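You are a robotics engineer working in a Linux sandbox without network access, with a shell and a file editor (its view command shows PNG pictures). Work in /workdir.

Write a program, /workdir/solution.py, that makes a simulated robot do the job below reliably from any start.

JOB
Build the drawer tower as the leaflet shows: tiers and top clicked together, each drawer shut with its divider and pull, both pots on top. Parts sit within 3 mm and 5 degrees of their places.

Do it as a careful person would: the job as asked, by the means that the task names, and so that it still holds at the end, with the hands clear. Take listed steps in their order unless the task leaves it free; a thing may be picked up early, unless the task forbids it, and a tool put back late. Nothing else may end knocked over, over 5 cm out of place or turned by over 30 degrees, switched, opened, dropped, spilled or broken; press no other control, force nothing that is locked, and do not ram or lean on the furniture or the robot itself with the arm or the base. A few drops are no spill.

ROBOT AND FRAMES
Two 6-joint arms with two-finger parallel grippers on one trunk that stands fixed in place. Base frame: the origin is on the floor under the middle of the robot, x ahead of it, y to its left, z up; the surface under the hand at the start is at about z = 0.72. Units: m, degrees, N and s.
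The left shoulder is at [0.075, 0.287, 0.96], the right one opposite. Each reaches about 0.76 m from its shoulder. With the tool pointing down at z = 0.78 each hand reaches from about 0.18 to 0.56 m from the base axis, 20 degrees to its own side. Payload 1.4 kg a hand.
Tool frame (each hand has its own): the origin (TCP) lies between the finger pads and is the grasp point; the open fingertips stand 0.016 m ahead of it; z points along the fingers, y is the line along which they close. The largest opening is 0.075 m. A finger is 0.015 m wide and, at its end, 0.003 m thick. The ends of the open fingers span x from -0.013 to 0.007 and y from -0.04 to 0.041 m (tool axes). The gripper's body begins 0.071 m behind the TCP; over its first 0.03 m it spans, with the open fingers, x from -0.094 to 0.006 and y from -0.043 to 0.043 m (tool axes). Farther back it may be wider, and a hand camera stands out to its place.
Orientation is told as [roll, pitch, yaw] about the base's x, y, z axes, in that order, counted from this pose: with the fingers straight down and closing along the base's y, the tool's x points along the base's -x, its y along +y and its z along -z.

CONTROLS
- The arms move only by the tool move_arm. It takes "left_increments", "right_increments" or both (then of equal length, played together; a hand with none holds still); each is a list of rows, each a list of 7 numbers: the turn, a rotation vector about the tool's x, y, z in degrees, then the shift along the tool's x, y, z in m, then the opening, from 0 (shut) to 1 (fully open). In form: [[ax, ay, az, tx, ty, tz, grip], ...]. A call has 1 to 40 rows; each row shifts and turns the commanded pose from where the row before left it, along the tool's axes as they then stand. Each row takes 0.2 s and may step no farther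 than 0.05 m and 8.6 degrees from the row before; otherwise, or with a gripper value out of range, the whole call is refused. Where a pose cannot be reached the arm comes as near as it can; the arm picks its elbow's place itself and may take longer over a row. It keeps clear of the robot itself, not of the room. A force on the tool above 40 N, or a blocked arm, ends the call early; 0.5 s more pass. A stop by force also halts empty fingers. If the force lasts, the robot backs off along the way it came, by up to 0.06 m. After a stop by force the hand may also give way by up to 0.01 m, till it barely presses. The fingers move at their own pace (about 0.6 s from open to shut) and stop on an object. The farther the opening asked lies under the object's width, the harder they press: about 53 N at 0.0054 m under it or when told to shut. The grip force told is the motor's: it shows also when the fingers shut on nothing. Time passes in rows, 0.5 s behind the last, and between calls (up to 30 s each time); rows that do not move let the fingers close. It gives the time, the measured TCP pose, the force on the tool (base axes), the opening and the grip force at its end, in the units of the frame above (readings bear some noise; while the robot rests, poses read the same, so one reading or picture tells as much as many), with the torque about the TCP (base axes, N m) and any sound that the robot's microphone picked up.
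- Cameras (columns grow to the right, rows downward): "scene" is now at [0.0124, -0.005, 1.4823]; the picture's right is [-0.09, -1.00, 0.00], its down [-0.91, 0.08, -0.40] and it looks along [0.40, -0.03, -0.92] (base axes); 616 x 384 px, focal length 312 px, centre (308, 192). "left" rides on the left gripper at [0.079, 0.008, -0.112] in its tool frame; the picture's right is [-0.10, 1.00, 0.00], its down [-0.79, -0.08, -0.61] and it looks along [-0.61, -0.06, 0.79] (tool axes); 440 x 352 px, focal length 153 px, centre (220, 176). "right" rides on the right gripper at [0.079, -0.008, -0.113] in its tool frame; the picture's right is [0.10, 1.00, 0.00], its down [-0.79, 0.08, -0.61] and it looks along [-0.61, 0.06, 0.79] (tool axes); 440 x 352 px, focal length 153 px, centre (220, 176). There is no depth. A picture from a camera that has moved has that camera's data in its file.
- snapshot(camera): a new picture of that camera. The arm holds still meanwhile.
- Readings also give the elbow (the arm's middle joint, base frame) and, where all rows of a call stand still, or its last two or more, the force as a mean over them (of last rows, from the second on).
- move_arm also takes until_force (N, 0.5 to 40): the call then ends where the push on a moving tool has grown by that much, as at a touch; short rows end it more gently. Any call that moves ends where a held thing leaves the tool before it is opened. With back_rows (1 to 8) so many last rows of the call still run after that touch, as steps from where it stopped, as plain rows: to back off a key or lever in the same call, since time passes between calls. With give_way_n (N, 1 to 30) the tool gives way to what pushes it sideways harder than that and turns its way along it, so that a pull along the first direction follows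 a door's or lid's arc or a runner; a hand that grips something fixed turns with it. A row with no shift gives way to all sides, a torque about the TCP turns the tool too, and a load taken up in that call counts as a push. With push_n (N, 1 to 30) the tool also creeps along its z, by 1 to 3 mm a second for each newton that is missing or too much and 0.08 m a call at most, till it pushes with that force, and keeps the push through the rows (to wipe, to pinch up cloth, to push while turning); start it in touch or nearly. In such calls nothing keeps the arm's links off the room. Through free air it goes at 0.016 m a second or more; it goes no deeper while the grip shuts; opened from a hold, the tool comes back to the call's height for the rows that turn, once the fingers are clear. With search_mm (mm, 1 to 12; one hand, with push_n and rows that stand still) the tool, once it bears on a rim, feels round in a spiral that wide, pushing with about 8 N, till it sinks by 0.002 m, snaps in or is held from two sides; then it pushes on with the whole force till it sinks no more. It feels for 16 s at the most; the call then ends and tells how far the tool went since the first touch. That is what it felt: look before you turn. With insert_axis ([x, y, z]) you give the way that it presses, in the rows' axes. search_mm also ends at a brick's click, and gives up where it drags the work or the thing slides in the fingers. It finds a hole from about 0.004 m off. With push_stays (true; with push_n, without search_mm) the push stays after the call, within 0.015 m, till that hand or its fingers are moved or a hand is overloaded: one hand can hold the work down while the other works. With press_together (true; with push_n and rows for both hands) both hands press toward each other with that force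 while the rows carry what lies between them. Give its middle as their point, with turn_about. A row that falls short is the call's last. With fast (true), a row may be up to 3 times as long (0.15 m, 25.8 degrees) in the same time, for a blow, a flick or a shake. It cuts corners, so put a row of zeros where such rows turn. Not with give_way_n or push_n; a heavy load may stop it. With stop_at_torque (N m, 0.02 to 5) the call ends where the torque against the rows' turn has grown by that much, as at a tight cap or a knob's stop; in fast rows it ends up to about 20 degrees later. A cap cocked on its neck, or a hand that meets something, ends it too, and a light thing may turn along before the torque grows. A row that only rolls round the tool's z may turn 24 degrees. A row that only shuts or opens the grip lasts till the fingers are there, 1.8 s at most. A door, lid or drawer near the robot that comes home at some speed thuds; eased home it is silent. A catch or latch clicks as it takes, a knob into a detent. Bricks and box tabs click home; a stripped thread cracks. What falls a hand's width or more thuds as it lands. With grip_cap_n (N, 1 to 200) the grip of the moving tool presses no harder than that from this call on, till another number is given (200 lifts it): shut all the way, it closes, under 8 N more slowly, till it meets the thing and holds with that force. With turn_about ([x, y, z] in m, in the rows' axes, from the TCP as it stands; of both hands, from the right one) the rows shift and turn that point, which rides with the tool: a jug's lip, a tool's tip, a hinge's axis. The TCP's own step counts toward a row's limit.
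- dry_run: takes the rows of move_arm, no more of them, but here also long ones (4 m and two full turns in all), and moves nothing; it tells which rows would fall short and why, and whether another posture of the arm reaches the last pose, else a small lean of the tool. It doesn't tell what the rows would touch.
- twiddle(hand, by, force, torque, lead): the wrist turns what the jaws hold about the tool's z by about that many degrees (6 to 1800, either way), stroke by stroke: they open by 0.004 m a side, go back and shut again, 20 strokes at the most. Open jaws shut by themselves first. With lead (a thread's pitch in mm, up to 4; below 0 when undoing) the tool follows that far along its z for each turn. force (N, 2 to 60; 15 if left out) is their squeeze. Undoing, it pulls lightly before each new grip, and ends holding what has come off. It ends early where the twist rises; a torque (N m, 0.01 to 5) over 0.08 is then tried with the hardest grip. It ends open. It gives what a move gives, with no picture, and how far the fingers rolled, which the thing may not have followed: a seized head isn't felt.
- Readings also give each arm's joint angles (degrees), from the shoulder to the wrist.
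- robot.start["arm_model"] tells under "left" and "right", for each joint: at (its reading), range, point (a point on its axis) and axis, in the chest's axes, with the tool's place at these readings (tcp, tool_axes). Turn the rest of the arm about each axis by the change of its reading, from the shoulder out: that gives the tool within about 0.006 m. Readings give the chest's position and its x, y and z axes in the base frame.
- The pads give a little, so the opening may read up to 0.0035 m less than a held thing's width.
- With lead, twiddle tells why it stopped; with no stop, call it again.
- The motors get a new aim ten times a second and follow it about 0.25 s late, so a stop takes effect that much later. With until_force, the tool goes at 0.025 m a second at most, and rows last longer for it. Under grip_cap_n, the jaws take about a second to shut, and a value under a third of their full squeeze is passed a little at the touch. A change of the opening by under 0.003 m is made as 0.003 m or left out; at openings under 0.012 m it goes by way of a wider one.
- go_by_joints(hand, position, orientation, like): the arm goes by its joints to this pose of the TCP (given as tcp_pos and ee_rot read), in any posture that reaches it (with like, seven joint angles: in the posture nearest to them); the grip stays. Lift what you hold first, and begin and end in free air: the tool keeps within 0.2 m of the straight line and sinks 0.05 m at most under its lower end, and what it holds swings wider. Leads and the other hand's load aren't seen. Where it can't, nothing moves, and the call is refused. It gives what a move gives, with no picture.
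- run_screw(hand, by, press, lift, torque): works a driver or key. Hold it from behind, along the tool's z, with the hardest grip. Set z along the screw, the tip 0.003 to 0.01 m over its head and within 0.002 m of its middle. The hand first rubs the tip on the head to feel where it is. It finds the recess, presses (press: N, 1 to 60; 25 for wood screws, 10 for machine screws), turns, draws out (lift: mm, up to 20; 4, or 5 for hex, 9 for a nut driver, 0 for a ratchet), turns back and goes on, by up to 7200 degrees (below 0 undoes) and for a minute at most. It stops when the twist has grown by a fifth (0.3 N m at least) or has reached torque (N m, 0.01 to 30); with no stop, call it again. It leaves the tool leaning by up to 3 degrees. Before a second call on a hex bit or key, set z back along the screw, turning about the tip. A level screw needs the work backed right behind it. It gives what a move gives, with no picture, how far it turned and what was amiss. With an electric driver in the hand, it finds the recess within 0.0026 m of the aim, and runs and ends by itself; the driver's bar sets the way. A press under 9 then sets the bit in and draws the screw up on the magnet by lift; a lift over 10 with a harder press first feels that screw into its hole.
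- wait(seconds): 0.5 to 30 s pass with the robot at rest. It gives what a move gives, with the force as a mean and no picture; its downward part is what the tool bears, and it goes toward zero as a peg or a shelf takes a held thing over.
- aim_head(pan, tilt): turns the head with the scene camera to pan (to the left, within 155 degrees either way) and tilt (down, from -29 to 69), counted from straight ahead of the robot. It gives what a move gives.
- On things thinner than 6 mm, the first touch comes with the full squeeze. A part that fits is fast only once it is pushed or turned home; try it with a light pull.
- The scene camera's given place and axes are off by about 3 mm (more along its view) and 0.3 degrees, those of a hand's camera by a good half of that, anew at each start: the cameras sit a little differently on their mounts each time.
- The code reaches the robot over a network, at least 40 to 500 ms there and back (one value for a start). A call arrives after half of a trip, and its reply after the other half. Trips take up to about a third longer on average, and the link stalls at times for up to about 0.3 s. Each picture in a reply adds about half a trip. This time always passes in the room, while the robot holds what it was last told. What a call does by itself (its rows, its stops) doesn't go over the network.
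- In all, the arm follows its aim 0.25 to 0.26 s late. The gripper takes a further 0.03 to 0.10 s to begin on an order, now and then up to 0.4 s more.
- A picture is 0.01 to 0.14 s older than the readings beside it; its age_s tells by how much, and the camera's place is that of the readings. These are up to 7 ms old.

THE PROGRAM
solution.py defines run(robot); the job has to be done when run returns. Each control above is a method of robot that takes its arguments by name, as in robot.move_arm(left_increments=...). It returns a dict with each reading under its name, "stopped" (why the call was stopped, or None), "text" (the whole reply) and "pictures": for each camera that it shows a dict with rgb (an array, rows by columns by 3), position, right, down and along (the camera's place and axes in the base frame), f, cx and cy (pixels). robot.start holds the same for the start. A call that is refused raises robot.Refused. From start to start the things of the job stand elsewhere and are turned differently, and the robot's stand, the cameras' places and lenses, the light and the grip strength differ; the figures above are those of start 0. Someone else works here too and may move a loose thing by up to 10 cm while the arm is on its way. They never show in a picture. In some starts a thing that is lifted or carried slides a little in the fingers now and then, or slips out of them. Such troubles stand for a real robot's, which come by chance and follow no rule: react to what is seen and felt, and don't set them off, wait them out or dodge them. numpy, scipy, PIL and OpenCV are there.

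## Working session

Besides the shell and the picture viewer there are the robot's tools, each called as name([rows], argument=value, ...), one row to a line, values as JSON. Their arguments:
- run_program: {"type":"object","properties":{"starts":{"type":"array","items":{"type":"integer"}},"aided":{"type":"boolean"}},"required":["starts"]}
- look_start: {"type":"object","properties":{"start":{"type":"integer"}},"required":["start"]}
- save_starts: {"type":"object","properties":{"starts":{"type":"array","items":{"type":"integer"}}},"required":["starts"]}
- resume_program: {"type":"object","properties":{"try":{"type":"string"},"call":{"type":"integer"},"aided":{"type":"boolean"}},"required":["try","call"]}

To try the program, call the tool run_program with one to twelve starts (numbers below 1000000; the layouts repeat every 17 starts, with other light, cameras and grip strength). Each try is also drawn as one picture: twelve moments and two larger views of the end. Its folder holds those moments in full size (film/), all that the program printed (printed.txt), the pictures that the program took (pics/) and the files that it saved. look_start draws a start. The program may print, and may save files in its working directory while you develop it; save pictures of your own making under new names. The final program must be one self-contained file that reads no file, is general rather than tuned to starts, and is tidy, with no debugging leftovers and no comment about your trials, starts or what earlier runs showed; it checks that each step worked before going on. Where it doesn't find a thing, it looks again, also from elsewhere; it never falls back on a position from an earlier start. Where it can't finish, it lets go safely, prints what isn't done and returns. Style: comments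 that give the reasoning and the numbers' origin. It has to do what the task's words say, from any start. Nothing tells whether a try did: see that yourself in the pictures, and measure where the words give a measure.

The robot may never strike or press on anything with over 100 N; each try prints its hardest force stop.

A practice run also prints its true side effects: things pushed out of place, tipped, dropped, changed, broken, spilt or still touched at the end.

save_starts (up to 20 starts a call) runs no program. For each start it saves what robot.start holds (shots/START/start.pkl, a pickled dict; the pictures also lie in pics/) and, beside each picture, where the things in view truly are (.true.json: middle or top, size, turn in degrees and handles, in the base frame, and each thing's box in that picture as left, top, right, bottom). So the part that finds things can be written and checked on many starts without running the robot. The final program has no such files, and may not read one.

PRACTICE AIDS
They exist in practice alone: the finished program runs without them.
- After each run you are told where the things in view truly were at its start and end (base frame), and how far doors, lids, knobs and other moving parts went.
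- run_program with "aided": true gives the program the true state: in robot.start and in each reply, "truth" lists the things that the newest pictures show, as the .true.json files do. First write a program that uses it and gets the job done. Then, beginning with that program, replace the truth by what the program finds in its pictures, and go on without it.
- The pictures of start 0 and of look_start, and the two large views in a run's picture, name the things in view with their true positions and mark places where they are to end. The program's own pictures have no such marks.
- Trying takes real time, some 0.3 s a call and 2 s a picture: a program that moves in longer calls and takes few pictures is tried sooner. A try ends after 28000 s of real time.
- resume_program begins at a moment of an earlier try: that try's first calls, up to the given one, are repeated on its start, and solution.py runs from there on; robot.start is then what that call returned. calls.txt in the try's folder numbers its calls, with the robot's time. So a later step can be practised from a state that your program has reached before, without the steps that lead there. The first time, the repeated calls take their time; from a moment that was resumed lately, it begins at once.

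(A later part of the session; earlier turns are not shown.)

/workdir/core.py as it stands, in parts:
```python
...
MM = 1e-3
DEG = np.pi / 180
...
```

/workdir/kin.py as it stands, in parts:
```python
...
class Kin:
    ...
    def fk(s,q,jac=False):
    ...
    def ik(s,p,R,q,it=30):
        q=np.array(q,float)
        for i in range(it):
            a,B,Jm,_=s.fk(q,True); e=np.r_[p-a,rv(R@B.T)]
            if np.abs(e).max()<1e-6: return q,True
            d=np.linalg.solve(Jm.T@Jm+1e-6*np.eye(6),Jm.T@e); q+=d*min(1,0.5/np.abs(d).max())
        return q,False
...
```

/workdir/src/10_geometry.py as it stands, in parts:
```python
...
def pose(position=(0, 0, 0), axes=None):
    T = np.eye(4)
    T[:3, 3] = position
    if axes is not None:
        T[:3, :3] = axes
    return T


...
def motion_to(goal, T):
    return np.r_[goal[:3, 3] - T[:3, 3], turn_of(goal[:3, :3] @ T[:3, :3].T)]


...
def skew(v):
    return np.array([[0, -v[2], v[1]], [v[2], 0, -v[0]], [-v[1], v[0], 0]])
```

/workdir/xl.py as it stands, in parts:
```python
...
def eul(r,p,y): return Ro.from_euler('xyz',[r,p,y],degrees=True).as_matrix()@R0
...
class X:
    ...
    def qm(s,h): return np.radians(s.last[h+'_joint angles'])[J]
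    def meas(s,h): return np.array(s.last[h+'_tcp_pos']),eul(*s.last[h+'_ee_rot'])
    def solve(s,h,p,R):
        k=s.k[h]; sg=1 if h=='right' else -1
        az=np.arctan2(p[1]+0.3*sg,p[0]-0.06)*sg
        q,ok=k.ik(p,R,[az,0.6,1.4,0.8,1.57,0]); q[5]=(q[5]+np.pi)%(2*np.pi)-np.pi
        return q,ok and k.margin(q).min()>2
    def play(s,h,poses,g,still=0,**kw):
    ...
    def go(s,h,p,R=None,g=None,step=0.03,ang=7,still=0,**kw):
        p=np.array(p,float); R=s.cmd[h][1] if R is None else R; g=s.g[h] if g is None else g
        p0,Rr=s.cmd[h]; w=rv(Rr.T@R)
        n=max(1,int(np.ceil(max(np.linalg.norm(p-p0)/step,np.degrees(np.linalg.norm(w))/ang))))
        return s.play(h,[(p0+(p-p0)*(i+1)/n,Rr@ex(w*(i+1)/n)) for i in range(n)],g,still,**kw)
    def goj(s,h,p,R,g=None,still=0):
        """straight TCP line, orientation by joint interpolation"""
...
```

```bash
cd /workdir && cat kin.py xl.py vw.py build.py solution.py
```

```text
import numpy as np
from scipy.spatial.transform import Rotation as Ro
import cv2
J=[0,1,3,4,5,6]
def ex(v): return cv2.Rodrigues(np.asarray(v,float))[0]
def rv(R): return Ro.from_matrix(R).as_rotvec()
class Kin:
    def __init__(s,start,h):
        m=start['arm_model'][h]; c=np.array(start['chest position']); A=np.array(start['chest axes']).T
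        s.at=np.radians(m['at'])[J]; s.lim=np.radians(m['range'])[J]
        s.pt=np.array(m['point'])[J]@A.T+c; ax=np.array(m['axis'])[J]@A.T; s.ax=ax/np.linalg.norm(ax,axis=1)[:,None]
        s.p=A@m['tcp']+c; U,_,V=np.linalg.svd(A@np.array(m['tool_axes']).T); s.R=U@V
    def fk(s,q,jac=False):
        R=np.eye(3);t=np.zeros(3);ax=[];pt=[]
        for a,p,d in zip(s.ax,s.pt,q-s.at):
            ax.append(R@a);pt.append(R@p+t)
            E=ex(a*d); t=R@(p-E@p)+t; R=R@E
        p=R@s.p+t
        if jac:
            ax=np.array(ax);pt=np.array(pt)
            return p,R@s.R,np.vstack([np.cross(ax,p-pt).T,ax.T]),pt
        return p,R@s.R
    def ik(s,p,R,q,it=30):
        q=np.array(q,float)
        for i in range(it):
            a,B,Jm,_=s.fk(q,True); e=np.r_[p-a,rv(R@B.T)]
            if np.abs(e).max()<1e-6: return q,True
            d=np.linalg.solve(Jm.T@Jm+1e-6*np.eye(6),Jm.T@e); q+=d*min(1,0.5/np.abs(d).max())
        return q,False
    def margin(s,q): return np.degrees(np.minimum(q-s.lim[:,0],s.lim[:,1]-q))
"""exploration helpers (development only)"""
import numpy as np, pickle, cv2
from kin import *
R0=np.diag([-1.,1,-1])
def eul(r,p,y): return Ro.from_euler('xyz',[r,p,y],degrees=True).as_matrix()@R0
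def toeul(R): return Ro.from_matrix(R@R0).as_euler('xyz',degrees=True)
np.set_printoptions(precision=4,suppress=True,linewidth=160)
class X:
    def __init__(s,robot):
        s.r=robot; s.last=robot.start; s.cmd={}; s.g={}; s.log=[]; s.k={}; s.q={}; s.quiet=True
        st=robot.start if 'arm_model' in robot.start else pickle.load(open('/workdir/shots/0/start.pkl','rb'))
        s.start=st
        for h in('left','right'):
            s.cmd[h]=s.meas(h); s.g[h]=1.0; s.k[h]=Kin(st,h); s.q[h]=s.qm(h)
    def qm(s,h): return np.radians(s.last[h+'_joint angles'])[J]
    def meas(s,h): return np.array(s.last[h+'_tcp_pos']),eul(*s.last[h+'_ee_rot'])
    def solve(s,h,p,R):
        k=s.k[h]; sg=1 if h=='right' else -1
        az=np.arctan2(p[1]+0.3*sg,p[0]-0.06)*sg
        q,ok=k.ik(p,R,[az,0.6,1.4,0.8,1.57,0]); q[5]=(q[5]+np.pi)%(2*np.pi)-np.pi
        return q,ok and k.margin(q).min()>2
    def play(s,h,poses,g,still=0,**kw):
        rows=[];p0,Rr=s.cmd[h]
        for p,R in poses:
            rows.append([float(v) for v in [*np.degrees(rv(Rr.T@R)),*(Rr.T@(p-p0)),g]]); p0,Rr=p,R
        rows+=[[0,0,0,0,0,0,g]]*still
        s.g[h]=g; s.cmd[h]=(p0,Rr)
        for i in range(0,len(rows),40):
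            s.last=s.r.move_arm(**{h+'_increments':rows[i:i+40]},**kw)
            if s.last['stopped'] or 'out of reach' in s.last['text']:
                print('!!',s.last['stopped'],[l for l in s.last['text'].split('\n') if ':' not in l[:22] or 'reach' in l]); s.cmd[h]=s.meas(h); break
        s.q[h]=s.k[h].ik(*s.cmd[h],s.qm(h))[0]
        if not s.quiet: s.rep(h)
        return s.last
    def go(s,h,p,R=None,g=None,step=0.03,ang=7,still=0,**kw):
        p=np.array(p,float); R=s.cmd[h][1] if R is None else R; g=s.g[h] if g is None else g
        p0,Rr=s.cmd[h]; w=rv(Rr.T@R)
        n=max(1,int(np.ceil(max(np.linalg.norm(p-p0)/step,np.degrees(np.linalg.norm(w))/ang))))
        return s.play(h,[(p0+(p-p0)*(i+1)/n,Rr@ex(w*(i+1)/n)) for i in range(n)],g,still,**kw)
    def goj(s,h,p,R,g=None,still=0):
        """straight TCP line, orientation by joint interpolation"""
        p=np.array(p,float); g=s.g[h] if g is None else g
        q,ok=s.solve(h,p,R)
        if not ok: print('unreachable',h,p,toeul(R),np.degrees(q).round()); return None
        q0=s.q[h]; p0=s.cmd[h][0]
        n=max(1,int(np.ceil(max(np.linalg.norm(p-p0)/0.03,np.degrees(np.abs(q-q0)).max()/6.5))))
        while True:
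            poses=[(p0+(p-p0)*(i+1)/n,s.k[h].fk(q0+(q-q0)*(i+1)/n)[1]) for i in range(n-1)]+[(p,R)]
            Rs=[s.cmd[h][1]]+[b for a,b in poses]
            if max(np.linalg.norm(rv(a.T@b)) for a,b in zip(Rs,Rs[1:]))<np.radians(8.4): break
            n+=1
        return s.play(h,poses,g,still)
    def grip(s,h,g,**kw): return s.play(h,[],g,1,**kw)
    def rep(s,h):
        m=s.meas(h);p,R=s.cmd[h]
        print(h,'t=%.1f'%s.last['clock'],'cmd',p,toeul(R).round(1),'err mm',((m[0]-p)*1e3).round(1),'deg',np.degrees(rv(m[1]@R.T)).round(1),'F',s.last[h+'_wrist_force'],'w',s.last[h+'_gripper_width'],s.last[h+'_grasp_force'],'stop',s.last['stopped'])
    def snap(s,c,tag=''):
        r=s.r.snapshot(camera=c); s.log.append((tag,c,dict(r),dict(s.last,pictures=None),{h:s.q[h].copy() for h in s.q})); return r
    def save(s,n='log.pkl'): pickle.dump(s.log,open(n,'wb'))
import pickle,cv2,numpy as np,sys
def pic(l): return l[2]['pictures'][l[1]]
def sheet(ims,cols,path):
    h=max(i.shape[0] for i in ims);w=max(i.shape[1] for i in ims)
    ims=[cv2.copyMakeBorder(i,0,h-i.shape[0],0,w-i.shape[1],cv2.BORDER_CONSTANT) for i in ims]
    ims+= [ims[0]*0]*(-len(ims)%cols)
    cv2.imwrite(path,np.vstack([np.hstack(ims[i:i+cols]) for i in range(0,len(ims),cols)]))
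def proj(p,X):
    d=np.asarray(X)-p['position']; return np.array([d@p['right'],d@p['down']])/(d@p['along'])*p['f']+[p['cx'],p['cy']]
def crop(l,X,r,f,gain=1.5,lab=''):
    p=pic(l); u=proj(p,X); im=cv2.getRectSubPix(np.ascontiguousarray(p['rgb'][:,:,::-1]),(2*r,2*r),(round(u[0])-.5,round(u[1])-.5))
    im=cv2.resize(np.clip(np.rot90(im,2)*float(gain),0,255).astype(np.uint8),None,fx=f,fy=f,interpolation=cv2.INTER_CUBIC)
    cv2.putText(im,lab,(3,14),0,.5,(255,255,255)); return im
import glob,sys
src=''.join(open(f).read() for f in sorted(glob.glob('/workdir/src/*.py'))).rstrip()+'\n'
open('/workdir/core.py','w').write(src)
if 'final' in sys.argv: open('/workdir/solution.py','w').write(src)
import sys; sys.path.insert(0,'/workdir')
from xl import *
def run(robot):
    x=X(robot); rng=np.random.default_rng(0)
    x.go('left',[0.25,0.42,1.0],eul(0,0,0)); x.go('right',[0.25,-0.42,1.0],eul(0,0,0)); x.snap('scene','scene')
    tr=x.log[-1][2]['truth']
    if abs(robot.start['right_tcp_pos'][0]-0.358)<.002:
        x.goj('right',[0.40,-0.08,0.95],eul(0,0,0)); x.goj('left',[0.40,0.02,0.985],eul(0,-50,-90),g=1); x.snap('left','grip')
        x.goj('right',[0.40,-0.08,0.95],eul(0,0,90)); x.snap('left','grip')
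        x.grip('right',0); x.snap('left','grip'); x.snap('right','own')
        x.goj('right',[0.40,-0.08,0.95],eul(0,0,0)); x.snap('left','grip')
        x.grip('right',.5); x.snap('right','own'); x.grip('right',1); x.snap('right','own')
        x.goj('left',[0.25,0.42,1.0],eul(0,0,0))
    for h,sg in(('right',-1),('left',1)):
        T=[t for t in tr if t['name'] in('drawer tier','top tray') and (t['centre'][1]*sg>-0.1)]
        n=0
        while n<26:
            t=T[rng.integers(len(T))]; c=np.array(t['centre'])
            az=np.degrees(np.arctan2(c[1]-0.3*sg,c[0]-0.06)); y=az+rng.uniform(-100,100); pit=rng.uniform(-35,5); R=eul(rng.uniform(-15,15),pit,y)
            cam=c-R@ex([0,-np.radians(rng.uniform(10,18)),0])@[0,0,1]*rng.uniform(.19,.26); p=cam-R@[0.079,0,-0.112]
            if p[2]<0.81 or cam[0]<0.2 or cam[0]>0.56 or p[0]>0.56 or not x.solve(h,p,R)[1] or x.k[h].margin(x.solve(h,p,R)[0]).min()<8: continue
            x.goj(h,p,R,still=2); x.snap(h,'cal'); n+=1
        if h=='right':
            t=[t for t in T if t['name']=='drawer tier'][0]; c=np.array(t['centre']); y=30
            x.goj(h,c+[0.03,0.02,0.06],eul(0,-15,y),still=2); q0=x.q[h].copy()
            for j in range(6):
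                for d in (.2,.4,.6,.8,1,1.5,2,1.8,1.6,1.4,1.2,1,.5,0):
                    q=q0.copy(); q[j]+=np.radians(d); x.play(h,[x.k[h].fk(q)],1,still=1); x.snap(h,'j%d %g'%(j,d))
                if abs(robot.start['right_tcp_pos'][0]-0.358)>.002 and j==0: break
        x.goj(h,[0.25,0.42*sg,1.0],eul(0,0,0))
    x.save()
```

```bash
cd /workdir && cat > c2.py <<'EOF'
from dv import *
from kin import Kin,J as JJ
D=pickle.load(open('c1.pkl','rb'))
def fkT(k,q):
    p,R,Jm,pt=k.fk(q,True); return pose(p,R),Jm,pt
def gravity(k,q):
    # torque per unit mass at: elbow, wrist, tcp
    p,R,Jm,pt=k.fk(q,True); ax=Jm[3:].T
    out=[]
    for c,upto in((pt[2],2),(pt[3],3),(p-R[:,2]*0.11-R[:,0]*0.03,6)):
        out.append([ax[j]@np.cross(c-pt[j],[0,0,-1]) if j<upto else 0 for j in range(6)])
    return np.array(out)
for s in D:
    st=pickle.load(open(f'shots/{s}/start.pkl','rb'))
    for h in('right','left'):
        k=Kin(st,h); R=[r for r in D[s] if r['tag']=='cal' and r['h']==h and r['sup']>.6]
        E=np.array([motion_to(r['true'],r['read']) for r in R]); sc=np.r_[[MM]*3,[DEG]*3]
        print(s,h,len(R),'mean',E.mean(0)/sc,'sd',E.std(0)/sc, 'meas sd',np.median([np.sqrt(np.diag(r['cov'])) for r in R],0)/sc)
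        qs=[np.radians(r['q'])[JJ] for r in R]
        lag=[np.sign(q-p) for q,p in zip(qs,[qs[0]]+qs[:-1])]
        for name in('off','off+tool','off+tool+base','off+tool+sag','off+tool+gain','off+tool+back','off+tool+sag+gain','off+tool+sag+back','off+tool+sag+base','off+tool+sag+geo'):
            A=[]
            for r,q,l in zip(R,qs,lag):
                T,Jm,pt=fkT(k,q); cols=[Jm]
                if 'tool' in name: cols.append(np.kron(np.eye(2),T[:3,:3]))
                if 'base' in name:
                    B=np.eye(6); B[:3,3:]=-skew(T[:3,3]-pt[0]); cols.append(B)
                if 'sag' in name:
                    g=gravity(k,q); t=g[0]*.5+g[1]*.5+g[2]; cols.append((Jm*t)[:,1:5])
                if 'gain' in name: cols.append(Jm*q)
                if 'back' in name: cols.append(Jm*l)
                if 'geo' in name:
                    for j in (1,2,3,4):
                        B=np.eye(6); B[:3,3:]=-skew(T[:3,3]-pt[j]); Rj=k.fk(np.r_[q[:j],k.at[j:]])[1]; cols.append(B@np.kron(np.eye(2),Rj))
                A.append(np.hstack(cols))
            A=np.array(A); W=1/np.r_[[.5*MM]*3,[.2*DEG]*3]
            a=(A*W[:,None]).reshape(-1,A.shape[2]); b=(E*W).ravel()
            x=np.linalg.solve(a.T@a+np.eye(a.shape[1])/.05**2,a.T@b)
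            res=E-A@x
            print('   %-20s'%name,res.std(0)/sc,'off',x[:6]/DEG, x[12:]/DEG if name in('off+tool+sag','off+tool+back') else x[6:12]/sc if name=='off+tool' else '')
EOF
python3 c2.py
```

```text
0 right 26 mean [ 1.59  2.88  2.13 -1.63 -3.36  4.09] sd [2.15 3.41 2.02 0.73 1.05 0.48] meas sd [0.46 0.44 0.24 0.12 0.17 0.15]
   off                  [1.26 2.59 1.52 0.4  0.38 0.22] off [ 1.49 -1.29  1.39 -2.02  2.49 -3.18] 
   off+tool             [1.09 2.33 1.15 0.44 0.27 0.23] off [ 1.58 -0.91  1.86 -2.84  2.31 -1.53] [-0.15 -2.   -4.77  0.41  0.13 -1.53]
   off+tool+base        [0.55 1.82 0.33 0.29 0.24 0.22] off [ 0.38  1.17  0.79 -3.04  2.25 -1.89] 
   off+tool+sag         [0.85 2.29 0.5  0.48 0.31 0.23] off [ 1.57 -2.29  3.22 -2.81  2.3  -1.53] [ 1.9  -3.61  0.11  3.75]
   off+tool+gain        [1.22 2.08 0.45 0.47 0.27 0.29] off [ 1.39 -1.74  1.83 -1.61  3.33 -1.55] 
   off+tool+back        [1.13 2.2  0.88 0.46 0.29 0.28] off [ 1.56 -1.06  1.85 -2.74  2.31 -1.53] [ 0.07  0.12 -0.01 -0.01 -0.01 -0.03]
   off+tool+sag+gain    [0.91 2.06 0.41 0.46 0.27 0.28] off [ 1.39 -3.75  5.65 -0.9   3.31 -1.55] 
   off+tool+sag+back    [0.96 2.18 0.51 0.48 0.3  0.28] off [ 1.56 -2.45  3.19 -2.66  2.31 -1.53] 
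   off+tool+sag+base    [0.48 1.8  0.3  0.26 0.23 0.22] off [ 0.33  1.33 -0.26 -3.01  2.34 -1.94] 
   off+tool+sag+geo     [0.78 2.17 0.42 0.38 0.26 0.24] off [-0.04 -0.08 -0.14 -0.41  0.98 -1.6 ] 
0 left 26 mean [ 1.06 -0.76  0.59 -0.81 -0.55 -1.26] sd [1.01 1.81 1.83 0.39 0.73 0.38] meas sd [0.45 0.44 0.22 0.12 0.14 0.14]
   off                  [0.96 1.61 1.55 0.32 0.26 0.18] off [-0.38 -0.31  0.45 -0.61 -1.39 -1.47] 
   off+tool             [0.39 1.28 1.38 0.34 0.29 0.17] off [-0.48 -0.32  0.88 -0.92 -1.47 -0.8 ] [-2.26  0.05 -1.11 -0.14 -0.09  0.8 ]
   off+tool+base        [0.38 0.76 0.51 0.17 0.24 0.16] off [-0.24  0.39  1.28 -1.21 -1.73 -0.72] 
   off+tool+sag         [0.67 1.11 0.76 0.31 0.24 0.18] off [-0.48 -1.71 -1.8  -0.9  -1.41 -0.79] [1.53 7.49 2.34 1.13]
   off+tool+gain        [0.51 0.65 1.18 0.32 0.26 0.19] off [-0.37 -0.61  1.43 -0.63 -1.13 -0.8 ] 
   off+tool+back        [0.33 0.58 1.34 0.33 0.29 0.17] off [-0.46 -0.33  0.87 -0.93 -1.42 -0.77] [-0.15  0.08  0.04  0.03 -0.03 -0.02]
   off+tool+sag+gain    [0.5  0.67 0.74 0.31 0.24 0.19] off [-0.35 -2.97 -1.42 -0.9  -0.91 -0.78] 
   off+tool+sag+back    [0.52 0.48 0.76 0.31 0.23 0.16] off [-0.46 -1.67 -2.09 -0.83 -1.37 -0.76] 
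   off+tool+sag+base    [0.4  0.66 0.42 0.13 0.22 0.16] off [-0.24 -0.96  1.3  -0.59 -1.67 -0.73] 
   off+tool+sag+geo     [0.47 0.73 0.67 0.22 0.21 0.15] off [-0.36 -0.57 -0.49 -0.48 -0.84 -0.89] 
3 right 26 mean [-1.62 -4.62 -2.73  0.01  1.2  -0.16] sd [1.53 2.88 1.4  0.57 0.25 0.17] meas sd [0.42 0.36 0.24 0.11 0.13 0.15]
   off                  [1.7  2.4  0.99 0.35 0.27 0.13] off [-0.61  0.47 -0.33  1.05 -0.6  -0.42] 
   off+tool             [1.13 1.87 0.96 0.33 0.22 0.12] off [-0.46  0.28 -0.32  0.92 -0.54 -0.09] [ 2.33 -1.59  1.06 -0.08  0.37 -0.09]
   off+tool+base        [0.47 0.74 0.61 0.23 0.21 0.12] off [ 0.1   1.34  1.02  0.07 -0.75  0.25] 
   off+tool+sag         [0.89 1.7  0.78 0.29 0.28 0.12] off [-0.47 -0.03 -3.24  0.94 -0.53 -0.09] [ 0.32  7.23  8.55 -5.49]
   off+tool+gain        [1.32 0.96 0.93 0.32 0.23 0.18] off [-0.23  0.4  -0.65  1.57 -0.72 -0.09] 
   off+tool+back        [1.31 1.   0.91 0.3  0.22 0.17] off [-0.42  0.42 -0.26  0.8  -0.52 -0.09] [-0.19  0.04  0.02 -0.06 -0.05 -0.04]
   off+tool+sag+gain    [1.1  0.95 0.78 0.28 0.26 0.18] off [-0.23 -0.56 -4.72  0.69 -0.41 -0.09] 
   off+tool+sag+back    [1.01 0.91 0.75 0.25 0.27 0.16] off [-0.42  0.34 -3.66  0.76 -0.53 -0.09] 
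   off+tool+sag+base    [0.47 0.69 0.53 0.18 0.2  0.12] off [ 0.08 -0.65  1.97  0.69 -0.76  0.25] 
   off+tool+sag+geo     [0.75 1.34 0.76 0.27 0.23 0.15] off [-0.81 -0.76 -0.63 -0.44 -0.63 -0.24] 
3 left 26 mean [-2.31  0.68 -0.51 -0.49  0.61  4.28] sd [2.52 2.36 1.08 0.89 0.92 0.22] meas sd [0.44 0.38 0.21 0.09 0.13 0.14]
   off                  [0.88 1.06 1.01 0.36 0.19 0.14] off [-0.06 -0.09  0.19  0.28  0.53  4.47] 
   off+tool             [0.62 1.02 0.98 0.3  0.16 0.14] off [-0.17 -0.14  0.3   0.09  0.48  2.16] [ 0.29 -2.88 -0.13  0.02  0.21 -2.15]
   off+tool+base        [0.49 0.78 0.38 0.17 0.18 0.14] off [ 0.03  1.02  0.62 -0.43  0.22  2.32] 
   off+tool+sag         [0.62 0.83 0.5  0.26 0.19 0.14] off [-0.17 -1.78 -0.63  0.05  0.5   2.16] [ 1.77  2.58  6.27 -1.14]
   off+tool+gain        [0.69 0.7  0.56 0.27 0.17 0.14] off [-0.09 -0.5   1.17  0.63  0.64  2.18] 
   off+tool+back        [0.67 0.54 0.85 0.29 0.16 0.12] off [-0.17 -0.03  0.34 -0.08  0.51  2.17] [-0.12  0.07  0.04  0.04 -0.    0.02]
   off+tool+sag+gain    [0.63 0.68 0.51 0.26 0.19 0.14] off [-0.09 -0.53 -0.47  0.15  0.86  2.18] 
   off+tool+sag+back    [0.53 0.44 0.49 0.26 0.19 0.12] off [-0.17 -1.45 -1.08 -0.13  0.52  2.17] 
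   off+tool+sag+base    [0.49 0.73 0.31 0.15 0.16 0.14] off [ 0.03 -0.59  0.89  0.02  0.31  2.31] 
   off+tool+sag+geo     [0.61 0.61 0.5  0.2  0.19 0.14] off [ 0.13 -0.27 -0.19 -0.16  0.14  2.04] 
7 right 25 mean [-4.66  4.56  5.78  3.7  -2.22 -1.92] sd [2.57 2.86 2.23 0.76 0.56 0.3 ] meas sd [0.5  0.39 0.25 0.11 0.16 0.15]
   off                  [2.73 3.35 2.19 0.26 0.29 0.22] off [ 0.07 -4.09  5.89 -5.5  -1.67  2.33] 
   off+tool             [2.37 2.63 1.9  0.31 0.31 0.23] off [ 0.14 -3.32  5.47 -5.69 -1.7   1.19] [ 1.67  0.81 -4.78  0.14 -0.21  1.19]
   off+tool+base        [0.76 0.67 0.34 0.21 0.26 0.21] off [-0.15  1.11  0.37 -4.59 -1.74  1.  ] 
   off+tool+sag         [1.86 2.15 0.58 0.42 0.47 0.23] off [ 0.11 -6.83  6.73 -5.83 -1.79  1.18] [  4.37  -2.15 -13.92  15.42]
   off+tool+gain        [1.01 1.07 0.67 0.33 0.42 0.49] off [-0.75 -4.51  8.16 -4.66 -1.01  1.18] 
   off+tool+back        [2.1  1.7  1.29 0.38 0.43 0.3 ] off [ 0.13 -3.49  6.33 -6.61 -1.78  1.17] [ 0.12 -0.14 -0.46  0.06  0.    0.04]
   off+tool+sag+gain    [0.97 1.01 0.68 0.33 0.39 0.48] off [-0.73 -3.05 10.96 -4.14 -1.07  1.18] 
   off+tool+sag+back    [1.82 1.72 0.59 0.38 0.47 0.32] off [ 0.11 -6.74  6.97 -6.27 -1.79  1.17] 
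   off+tool+sag+base    [0.75 0.6  0.36 0.19 0.26 0.21] off [-0.19  0.63 -0.23 -4.25 -1.69  0.96] 
   off+tool+sag+geo     [0.78 1.65 0.33 0.4  0.34 0.22] off [ 0.72  0.08 -0.15 -0.4  -0.85  1.48] 
7 left 23 mean [-1.11  1.54  0.44 -0.88  0.76 -2.06] sd [2.32 3.1  1.67 0.59 0.96 0.33] meas sd [0.46 0.38 0.23 0.09 0.14 0.15]
   off                  [1.42 2.18 1.49 0.42 0.2  0.14] off [-0.68  0.08 -0.18  0.72 -1.78 -2.6 ] 
   off+tool             [0.81 2.31 1.43 0.41 0.19 0.14] off [-0.58  0.3   0.04  0.22 -1.85 -1.24] [-0.39  2.12 -2.57 -0.16  0.16  1.23]
   off+tool+base        [0.54 0.92 1.03 0.37 0.2  0.14] off [-0.29  0.89  1.13 -0.31 -1.95 -1.2 ] 
   off+tool+sag         [0.89 2.18 1.24 0.41 0.19 0.14] off [-0.59 -0.46 -2.53  0.51 -1.79 -1.24] [ 0.92  6.29  8.2  -1.39]
   off+tool+gain        [0.58 0.86 1.36 0.39 0.21 0.29] off [-0.45  0.14 -1.28  1.06 -1.24 -1.22] 
   off+tool+back        [0.53 1.45 1.42 0.39 0.22 0.21] off [-0.54  0.3  -0.2   0.51 -1.77 -1.21] [-0.25  0.04  0.   -0.14  0.   -0.01]
   off+tool+sag+gain    [0.57 0.84 1.06 0.4  0.23 0.28] off [-0.44 -2.12 -4.82  1.17 -0.93 -1.21] 
   off+tool+sag+back    [0.56 1.34 1.22 0.4  0.22 0.2 ] off [-0.54 -0.48 -3.15  0.66 -1.71 -1.2 ] 
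   off+tool+sag+base    [0.55 0.83 1.   0.33 0.19 0.14] off [-0.29 -0.55  0.12  0.23 -1.89 -1.21] 
   off+tool+sag+geo     [0.74 1.74 1.03 0.37 0.2  0.15] off [-0.18 -0.32 -0.38 -0.36 -0.81 -1.38] 
```

```bash
cd /workdir && cat > c2.py <<'EOF'
from dv import *
from kin import Kin,J as JJ
D=pickle.load(open('c1.pkl','rb'))
def fkT(k,q):
    p,R,Jm,pt=k.fk(q,True); return pose(p,R),Jm,pt
def gravity(k,q):
    p,R,Jm,pt=k.fk(q,True); ax=Jm[3:].T
    out=[]
    for c,upto in((pt[2],2),(pt[3],3),(p-R[:,2]*0.11-R[:,0]*0.03,6)):
        out.append([ax[j]@np.cross(c-pt[j],[0,0,-1]) if j<upto else 0 for j in range(6)])
    return np.array(out)
sc=np.r_[[MM]*3,[DEG]*3]
for s in D:
    st=pickle.load(open(f'shots/{s}/start.pkl','rb'))
    for h in('right','left'):
        k=Kin(st,h); A0=[r for r in D[s] if r['tag']=='cal' and r['h']==h]
        qs=[k.ik(r['read'][:3,3],r['read'][:3,:3],np.radians(r['q'])[JJ])[0] for r in A0]
        lag=[np.sign(q-p) for q,p in zip(qs,[qs[0]]+qs[:-1])]
        ok=[i for i,r in enumerate(A0) if r['sup']>.6 and i>0]; R=[A0[i] for i in ok]; qs=[qs[i] for i in ok]; lag=[lag[i] for i in ok]
        E=np.array([motion_to(r['true'],r['read']) for r in R])
        for name in('off+tool+base+back+sag',):
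            A=[]
            for r,q,l in zip(R,qs,lag):
                T,Jm,pt=fkT(k,q); cols=[Jm]; pr=[np.array([1,1,1,3,3,3])*DEG]
                cols.append(np.kron(np.eye(2),T[:3,:3])); pr.append(np.r_[[2*MM]*3,[.25*DEG]*3])
                B=np.eye(6); B[:3,3:]=-skew(T[:3,3]-pt[0]); cols.append(B); pr.append(np.r_[[10*MM]*3,[1*DEG]*3])
                cols.append(Jm*l); pr.append([.3*DEG]*6)
                g=gravity(k,q); t=g[0]*.5+g[1]*.5+g[2]; cols.append((Jm*t)[:,1:5]); pr.append([5*DEG]*4)
                A.append(np.hstack(cols))
            A=np.array(A); pr=np.concatenate(pr)
            Wm=[np.linalg.cholesky(np.linalg.inv(r['cov']+np.diag(np.r_[[.3*MM]*3,[.05*DEG]*3]**2))).T for r in R]
            a=np.vstack([w@x for w,x in zip(Wm,A)]); b=np.concatenate([w@x for w,x in zip(Wm,E)])
            C=np.linalg.inv(a.T@a+np.diag(pr**-2)); x=C@a.T@b
            res=E-A@x
            print(s,h,'res',res.std(0)/sc,'chi %.2f'%np.std(b-a@x),'\n   off',x[:6]/DEG,'tool',x[6:12]/sc,'\n   base',x[12:18]/sc,np.sqrt(np.diag(C))[12:18]/sc,'\n   back',x[18:24]/DEG,'sag',x[24:]/DEG)
EOF
python3 c2.py
```

```text
0 right res [0.55 1.82 0.31 0.25 0.24 0.16] chi 1.62 
   off [ 0.28  1.85 -1.03 -2.8   2.35 -3.92] tool [ 0.06 -0.45 -1.66  0.    0.16 -0.02] 
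   base [-8.77  4.26  5.1   0.37 -1.1   0.28] [0.46 0.38 1.64 0.06 0.09 0.71] 
   back [-0.07  0.02  0.01 -0.01 -0.06 -0.03] sag [-0.44  3.68  4.28  6.62]
0 left res [0.4  0.35 0.41 0.1  0.21 0.14] chi 0.91 
   off [-0.24 -0.44 -0.57 -0.51 -1.52 -1.51] tool [-1.69 -0.37  0.53  0.08 -0.    0.01] 
   base [-0.12 -0.46 -2.56  0.05 -1.11  0.24] [0.42 0.38 1.63 0.05 0.07 0.71] 
   back [-0.11 -0.02 -0.01 -0.01 -0.02 -0.01] sag [1.12 2.89 5.19 9.24]
3 right res [0.49 0.61 0.46 0.15 0.18 0.09] chi 0.99 
   off [ 0.02  0.97  0.48  0.74 -0.83  0.31] tool [ 2.17 -1.67  1.23  0.03  0.28  0.02] 
   base [ 4.53 -3.7  -0.54  0.22 -1.52  0.02] [0.52 0.45 1.72 0.06 0.1  0.71] 
   back [-0.09  0.02  0.02 -0.01 -0.05 -0.03] sag [ 0.56 -0.62  4.95 10.46]
3 left res [0.41 0.35 0.3  0.12 0.17 0.12] chi 0.79 
   off [ 0.01  0.33  0.32 -0.04  0.29  4.53] tool [ 0.32 -1.01  0.13  0.06  0.3  -0.02] 
   base [-0.06  2.02 -0.96 -0.07 -1.07 -0.01] [0.47 0.4  1.57 0.05 0.09 0.71] 
   back [-0.12 -0.01  0.    0.03 -0.02 -0.02] sag [ 0.76 -0.71  5.46 10.11]
7 right res [0.74 0.51 0.31 0.17 0.24 0.13] chi 1.04 
   off [-0.25  1.15 -0.2  -3.67 -1.77  1.81] tool [ 1.77 -0.26 -0.19 -0.08  0.02  0.02] 
   base [-17.91  -4.83   3.65   0.6   -0.98  -0.25] [0.63 0.68 2.2  0.1  0.14 0.71] 
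   back [-0.11  0.07  0.08  0.01 -0.06  0.  ] sag [ 0.27 -1.18  4.95  9.95]
7 left res [0.47 0.49 1.03 0.31 0.17 0.12] chi 1.44 
   off [-0.28  0.13 -0.55  0.28 -1.87 -2.43] tool [ 1.19  1.31 -0.35  0.02  0.2   0.  ] 
   base [ 3.75 -0.79  0.22  0.14 -1.09  0.28] [0.43 0.37 1.69 0.04 0.09 0.71] 
   back [-0.12 -0.    0.02 -0.04 -0.04 -0.02] sag [ 0.79  3.02  3.92 12.38]
```

```bash
cd /workdir
cat > solution.py <<'EOF'
import sys; sys.path.insert(0,'/workdir')
from xl import *
def run(robot):
    x=X(robot); rng=np.random.default_rng(0); h='right'; k=x.k[h]; L=[]
    x.go('left',[0.25,0.42,1.0],eul(0,0,0))
    def rec(tag): L.append((tag,x.last['clock'],x.q[h].copy(),k.ik(*x.meas(h),x.qm(h))[0],x.cmd[h],x.meas(h),x.last[h+'_wrist_force']))
    x.goj(h,[0.38,-0.04,0.90],eul(0,0,20),still=2); rec('go')
    for i in range(3): x.last=robot.wait(seconds=2); rec('wait')
    x.last=robot.go_by_joints(hand=h,position=[0.38,-0.04,0.88],orientation=[0,0,20]); x.cmd[h]=(np.array([0.38,-0.04,0.88]),eul(0,0,20)); x.q[h]=k.ik(*x.cmd[h],x.qm(h))[0]; rec('gbj'); print(x.last['text'])
    for i in range(3): x.last=robot.wait(seconds=2); rec('wait')
    q0=x.q[h].copy()
    for d in list(np.arange(0,1.55,.1))+list(np.arange(1.4,-.05,-.1)):
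        x.play(h,[k.fk(q0+np.radians(d))],1); rec('all %.1f'%d)
    for i in range(3): x.last=robot.wait(seconds=2); rec('wait')
    for i in range(40):
        x.play(h,[k.fk(q0+np.radians(rng.normal(0,.5,6)))],1); rec('rnd')
    # dither then settle
    for i in range(10):
        q=q0+np.radians(rng.normal(0,.3,6))
        x.play(h,[k.fk(q+np.radians(a)) for a in (1,1,-.7,-.7,.5,.5,-.4,-.4,.3,.3,-.2,-.2,0)],1); rec('dith')
    for i in range(10):
        q=q0+np.radians(rng.normal(0,.3,6))
        x.play(h,[k.fk(q+np.radians(a)) for a in (1.2,1.2,.8,.5,.25,0)],1); rec('same')
    pickle.dump(L,open('L.pkl','wb'))
EOF
```

```text
(no output)
```

run_program(starts=[0,7])

```text
start 0: the program ran to its end; ended at 151 s after 103 calls; force stops 0; side effects: none; picture: runs/008_start0/film.png
truly, at the start (base frame, m): drawer tier middle [0.399, -0.083, 0.751], turned -9.0 degrees; drawer pull middle [0.336, -0.334, 0.736], turned -94.0 degrees; small drawer middle [0.229, 0.146, 0.743], turned 134.0 degrees; drawer divider middle [0.48, -0.366, 0.741], turned -90.0 degrees; drawer pull middle [0.273, -0.417, 0.736], turned 90.0 degrees; small drawer middle [0.251, -0.12, 0.743], turned -86.0 degrees; drawer divider middle [0.428, -0.366, 0.741], turned -90.0 degrees; drawer divider middle [0.376, -0.366, 0.741], turned -90.0 degrees; drawer pull middle [0.208, -0.275, 0.736], turned 106.0 degrees; small drawer middle [0.246, 0.327, 0.743], turned -35.0 degrees; pen cup middle [0.204, -0.377, 0.756], turned -73.0 degrees; clip pot middle [0.286, -0.001, 0.743], turned 94.0 degrees; drawer tier middle [0.467, 0.332, 0.751], turned 136.0 degrees; drawer tier middle [0.479, 0.089, 0.751], turned -70.0 degrees; top tray middle [0.449, -0.24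, 0.736], turned -74.0 degrees; work board middle [0.356, -0.066, 0.727], turned -90.0 degrees
truly, at the end (base frame, m): drawer tier middle [0.399, -0.083, 0.751], turned -9.0 degrees; drawer pull middle [0.336, -0.334, 0.736], turned -94.0 degrees; small drawer middle [0.229, 0.146, 0.743], turned 134.0 degrees; drawer divider middle [0.48, -0.366, 0.741], turned -90.0 degrees; drawer pull middle [0.273, -0.417, 0.736], turned 90.0 degrees; small drawer middle [0.251, -0.12, 0.743], turned -86.0 degrees; drawer divider middle [0.428, -0.366, 0.741], turned -90.0 degrees; drawer divider middle [0.376, -0.366, 0.741], turned -90.0 degrees; drawer pull middle [0.208, -0.275, 0.736], turned 106.0 degrees; small drawer middle [0.246, 0.327, 0.743], turned -35.0 degrees; pen cup middle [0.204, -0.377, 0.756], turned -73.0 degrees; clip pot middle [0.286, -0.001, 0.743], turned 94.0 degrees; drawer tier middle [0.467, 0.332, 0.751], turned 136.0 degrees; drawer tier middle [0.479, 0.089, 0.751], turned -70.0 degrees; top tray middle [0.449, -0.24, 0.736], turned -74.0 degrees; work board middle [0.356, -0.066, 0.727], turned -90.0 degrees
clock: 14.5
left_tcp_pos: [0.2477, 0.4214, 0.9991]
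left_ee_rot: [0.3, 0.4, 0.0]
left_wrist_force: [-0.5, -1.1, 0.0]
left_wrist_torque: [0.01, 0.04, 0.0]
left_gripper_width: 0.0749
left_grasp_force: 0.1
left_joint angles: [-27.4, -2.0, 0.0, 102.2, 80.0, 90.4, -27.4]
left_elbow: [0.0699, 0.305, 1.2242]
right_tcp_pos: [0.3808, -0.0391, 0.8831]
right_ee_rot: [0.1, -0.3, 19.7]
right_wrist_force: [1.7, 0.6, 2.2]
right_wrist_torque: [-0.04, 0.12, -0.02]
right_gripper_width: 0.0749
right_grasp_force: 0.1
right_joint angles: [37.3, 43.9, 0.0, 65.9, 69.9, 90.0, 17.6]
right_elbow: [0.222, -0.1771, 1.15]
chest position: [-0.0001, -0.0001, 0.9599]
chest axes: [[1.0, 0.0, 0.0], [0.0, 1.0, 0.0], [0.0, 0.0, 1.0]]
head pan, tilt: [-5.0, 66.6]

start 7: the program ran to its end; ended at 145 s after 103 calls; force stops 0; side effects: none; picture: runs/008_start7/film.png
truly, at the start (base frame, m): drawer tier middle [0.43, 0.02, 0.751], turned -90.0 degrees; drawer pull middle [0.322, -0.204, 0.736], turned 60.0 degrees; small drawer middle [0.275, 0.2, 0.743], turned -94.0 degrees; drawer divider middle [0.485, -0.28, 0.741], turned -90.0 degrees; drawer pull middle [0.292, -0.256, 0.736], turned -81.0 degrees; small drawer middle [0.271, -0.016, 0.743], turned 34.0 degrees; drawer divider middle [0.433, -0.28, 0.741], turned -90.0 degrees; drawer divider middle [0.381, -0.28, 0.741], turned -90.0 degrees; drawer pull middle [0.186, -0.317, 0.736], turned -33.0 degrees; small drawer middle [0.222, 0.399, 0.743], turned -4.0 degrees; pen cup middle [0.215, -0.197, 0.756], turned 2.0 degrees; clip pot middle [0.257, 0.106, 0.743], turned -82.0 degrees; drawer tier middle [0.453, 0.426, 0.751], turned 103.0 degrees; drawer tier middle [0.468, 0.179, 0.751], turned -109.0 degrees; top tray middle [0.463, -0.112, 0.736], turned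 98.0 degrees; work board middle [0.36, 0.02, 0.727], turned -90.0 degrees
truly, at the end (base frame, m): drawer tier middle [0.43, 0.02, 0.751], turned -90.0 degrees; drawer pull middle [0.322, -0.204, 0.736], turned 60.0 degrees; small drawer middle [0.275, 0.2, 0.743], turned -94.0 degrees; drawer divider middle [0.485, -0.28, 0.741], turned -90.0 degrees; drawer pull middle [0.292, -0.256, 0.736], turned -81.0 degrees; small drawer middle [0.271, -0.016, 0.743], turned 34.0 degrees; drawer divider middle [0.433, -0.28, 0.741], turned -90.0 degrees; drawer divider middle [0.381, -0.28, 0.741], turned -90.0 degrees; drawer pull middle [0.186, -0.317, 0.736], turned -33.0 degrees; small drawer middle [0.222, 0.399, 0.743], turned -4.0 degrees; pen cup middle [0.215, -0.197, 0.756], turned 2.0 degrees; clip pot middle [0.257, 0.106, 0.743], turned -82.0 degrees; drawer tier middle [0.453, 0.426, 0.751], turned 103.0 degrees; drawer tier middle [0.468, 0.179, 0.751], turned -109.0 degrees; top tray middle [0.463, -0.112, 0.736], turned 98.0 degrees; work board middle [0.36, 0.02, 0.727], turned -90.0 degrees
clock: 13.2
left_tcp_pos: [0.2495, 0.4208, 0.9985]
left_ee_rot: [0.7, 0.0, 0.0]
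left_wrist_force: [-0.2, -1.0, -0.7]
left_wrist_torque: [0.11, -0.01, 0.02]
left_gripper_width: 0.0749
left_grasp_force: 0.0
left_joint angles: [-27.0, -2.2, 0.0, 102.6, 79.3, 90.6, -26.9]
left_elbow: [0.0691, 0.3039, 1.224]
right_tcp_pos: [0.3813, -0.0395, 0.8828]
right_ee_rot: [0.0, -0.3, 19.8]
right_wrist_force: [0.1, 0.5, 1.0]
right_wrist_torque: [-0.03, 0.03, -0.03]
right_gripper_width: 0.0749
right_grasp_force: 0.1
right_joint angles: [37.2, 44.0, 0.0, 65.8, 70.0, 90.1, 17.4]
right_elbow: [0.222, -0.177, 1.1501]
chest position: [-0.0, 0.0001, 0.96]
chest axes: [[1.0, 0.0, 0.0], [0.0, 1.0, 0.0], [0.0, 0.0, 1.0]]
head pan, tilt: [6.9, 65.7]
```

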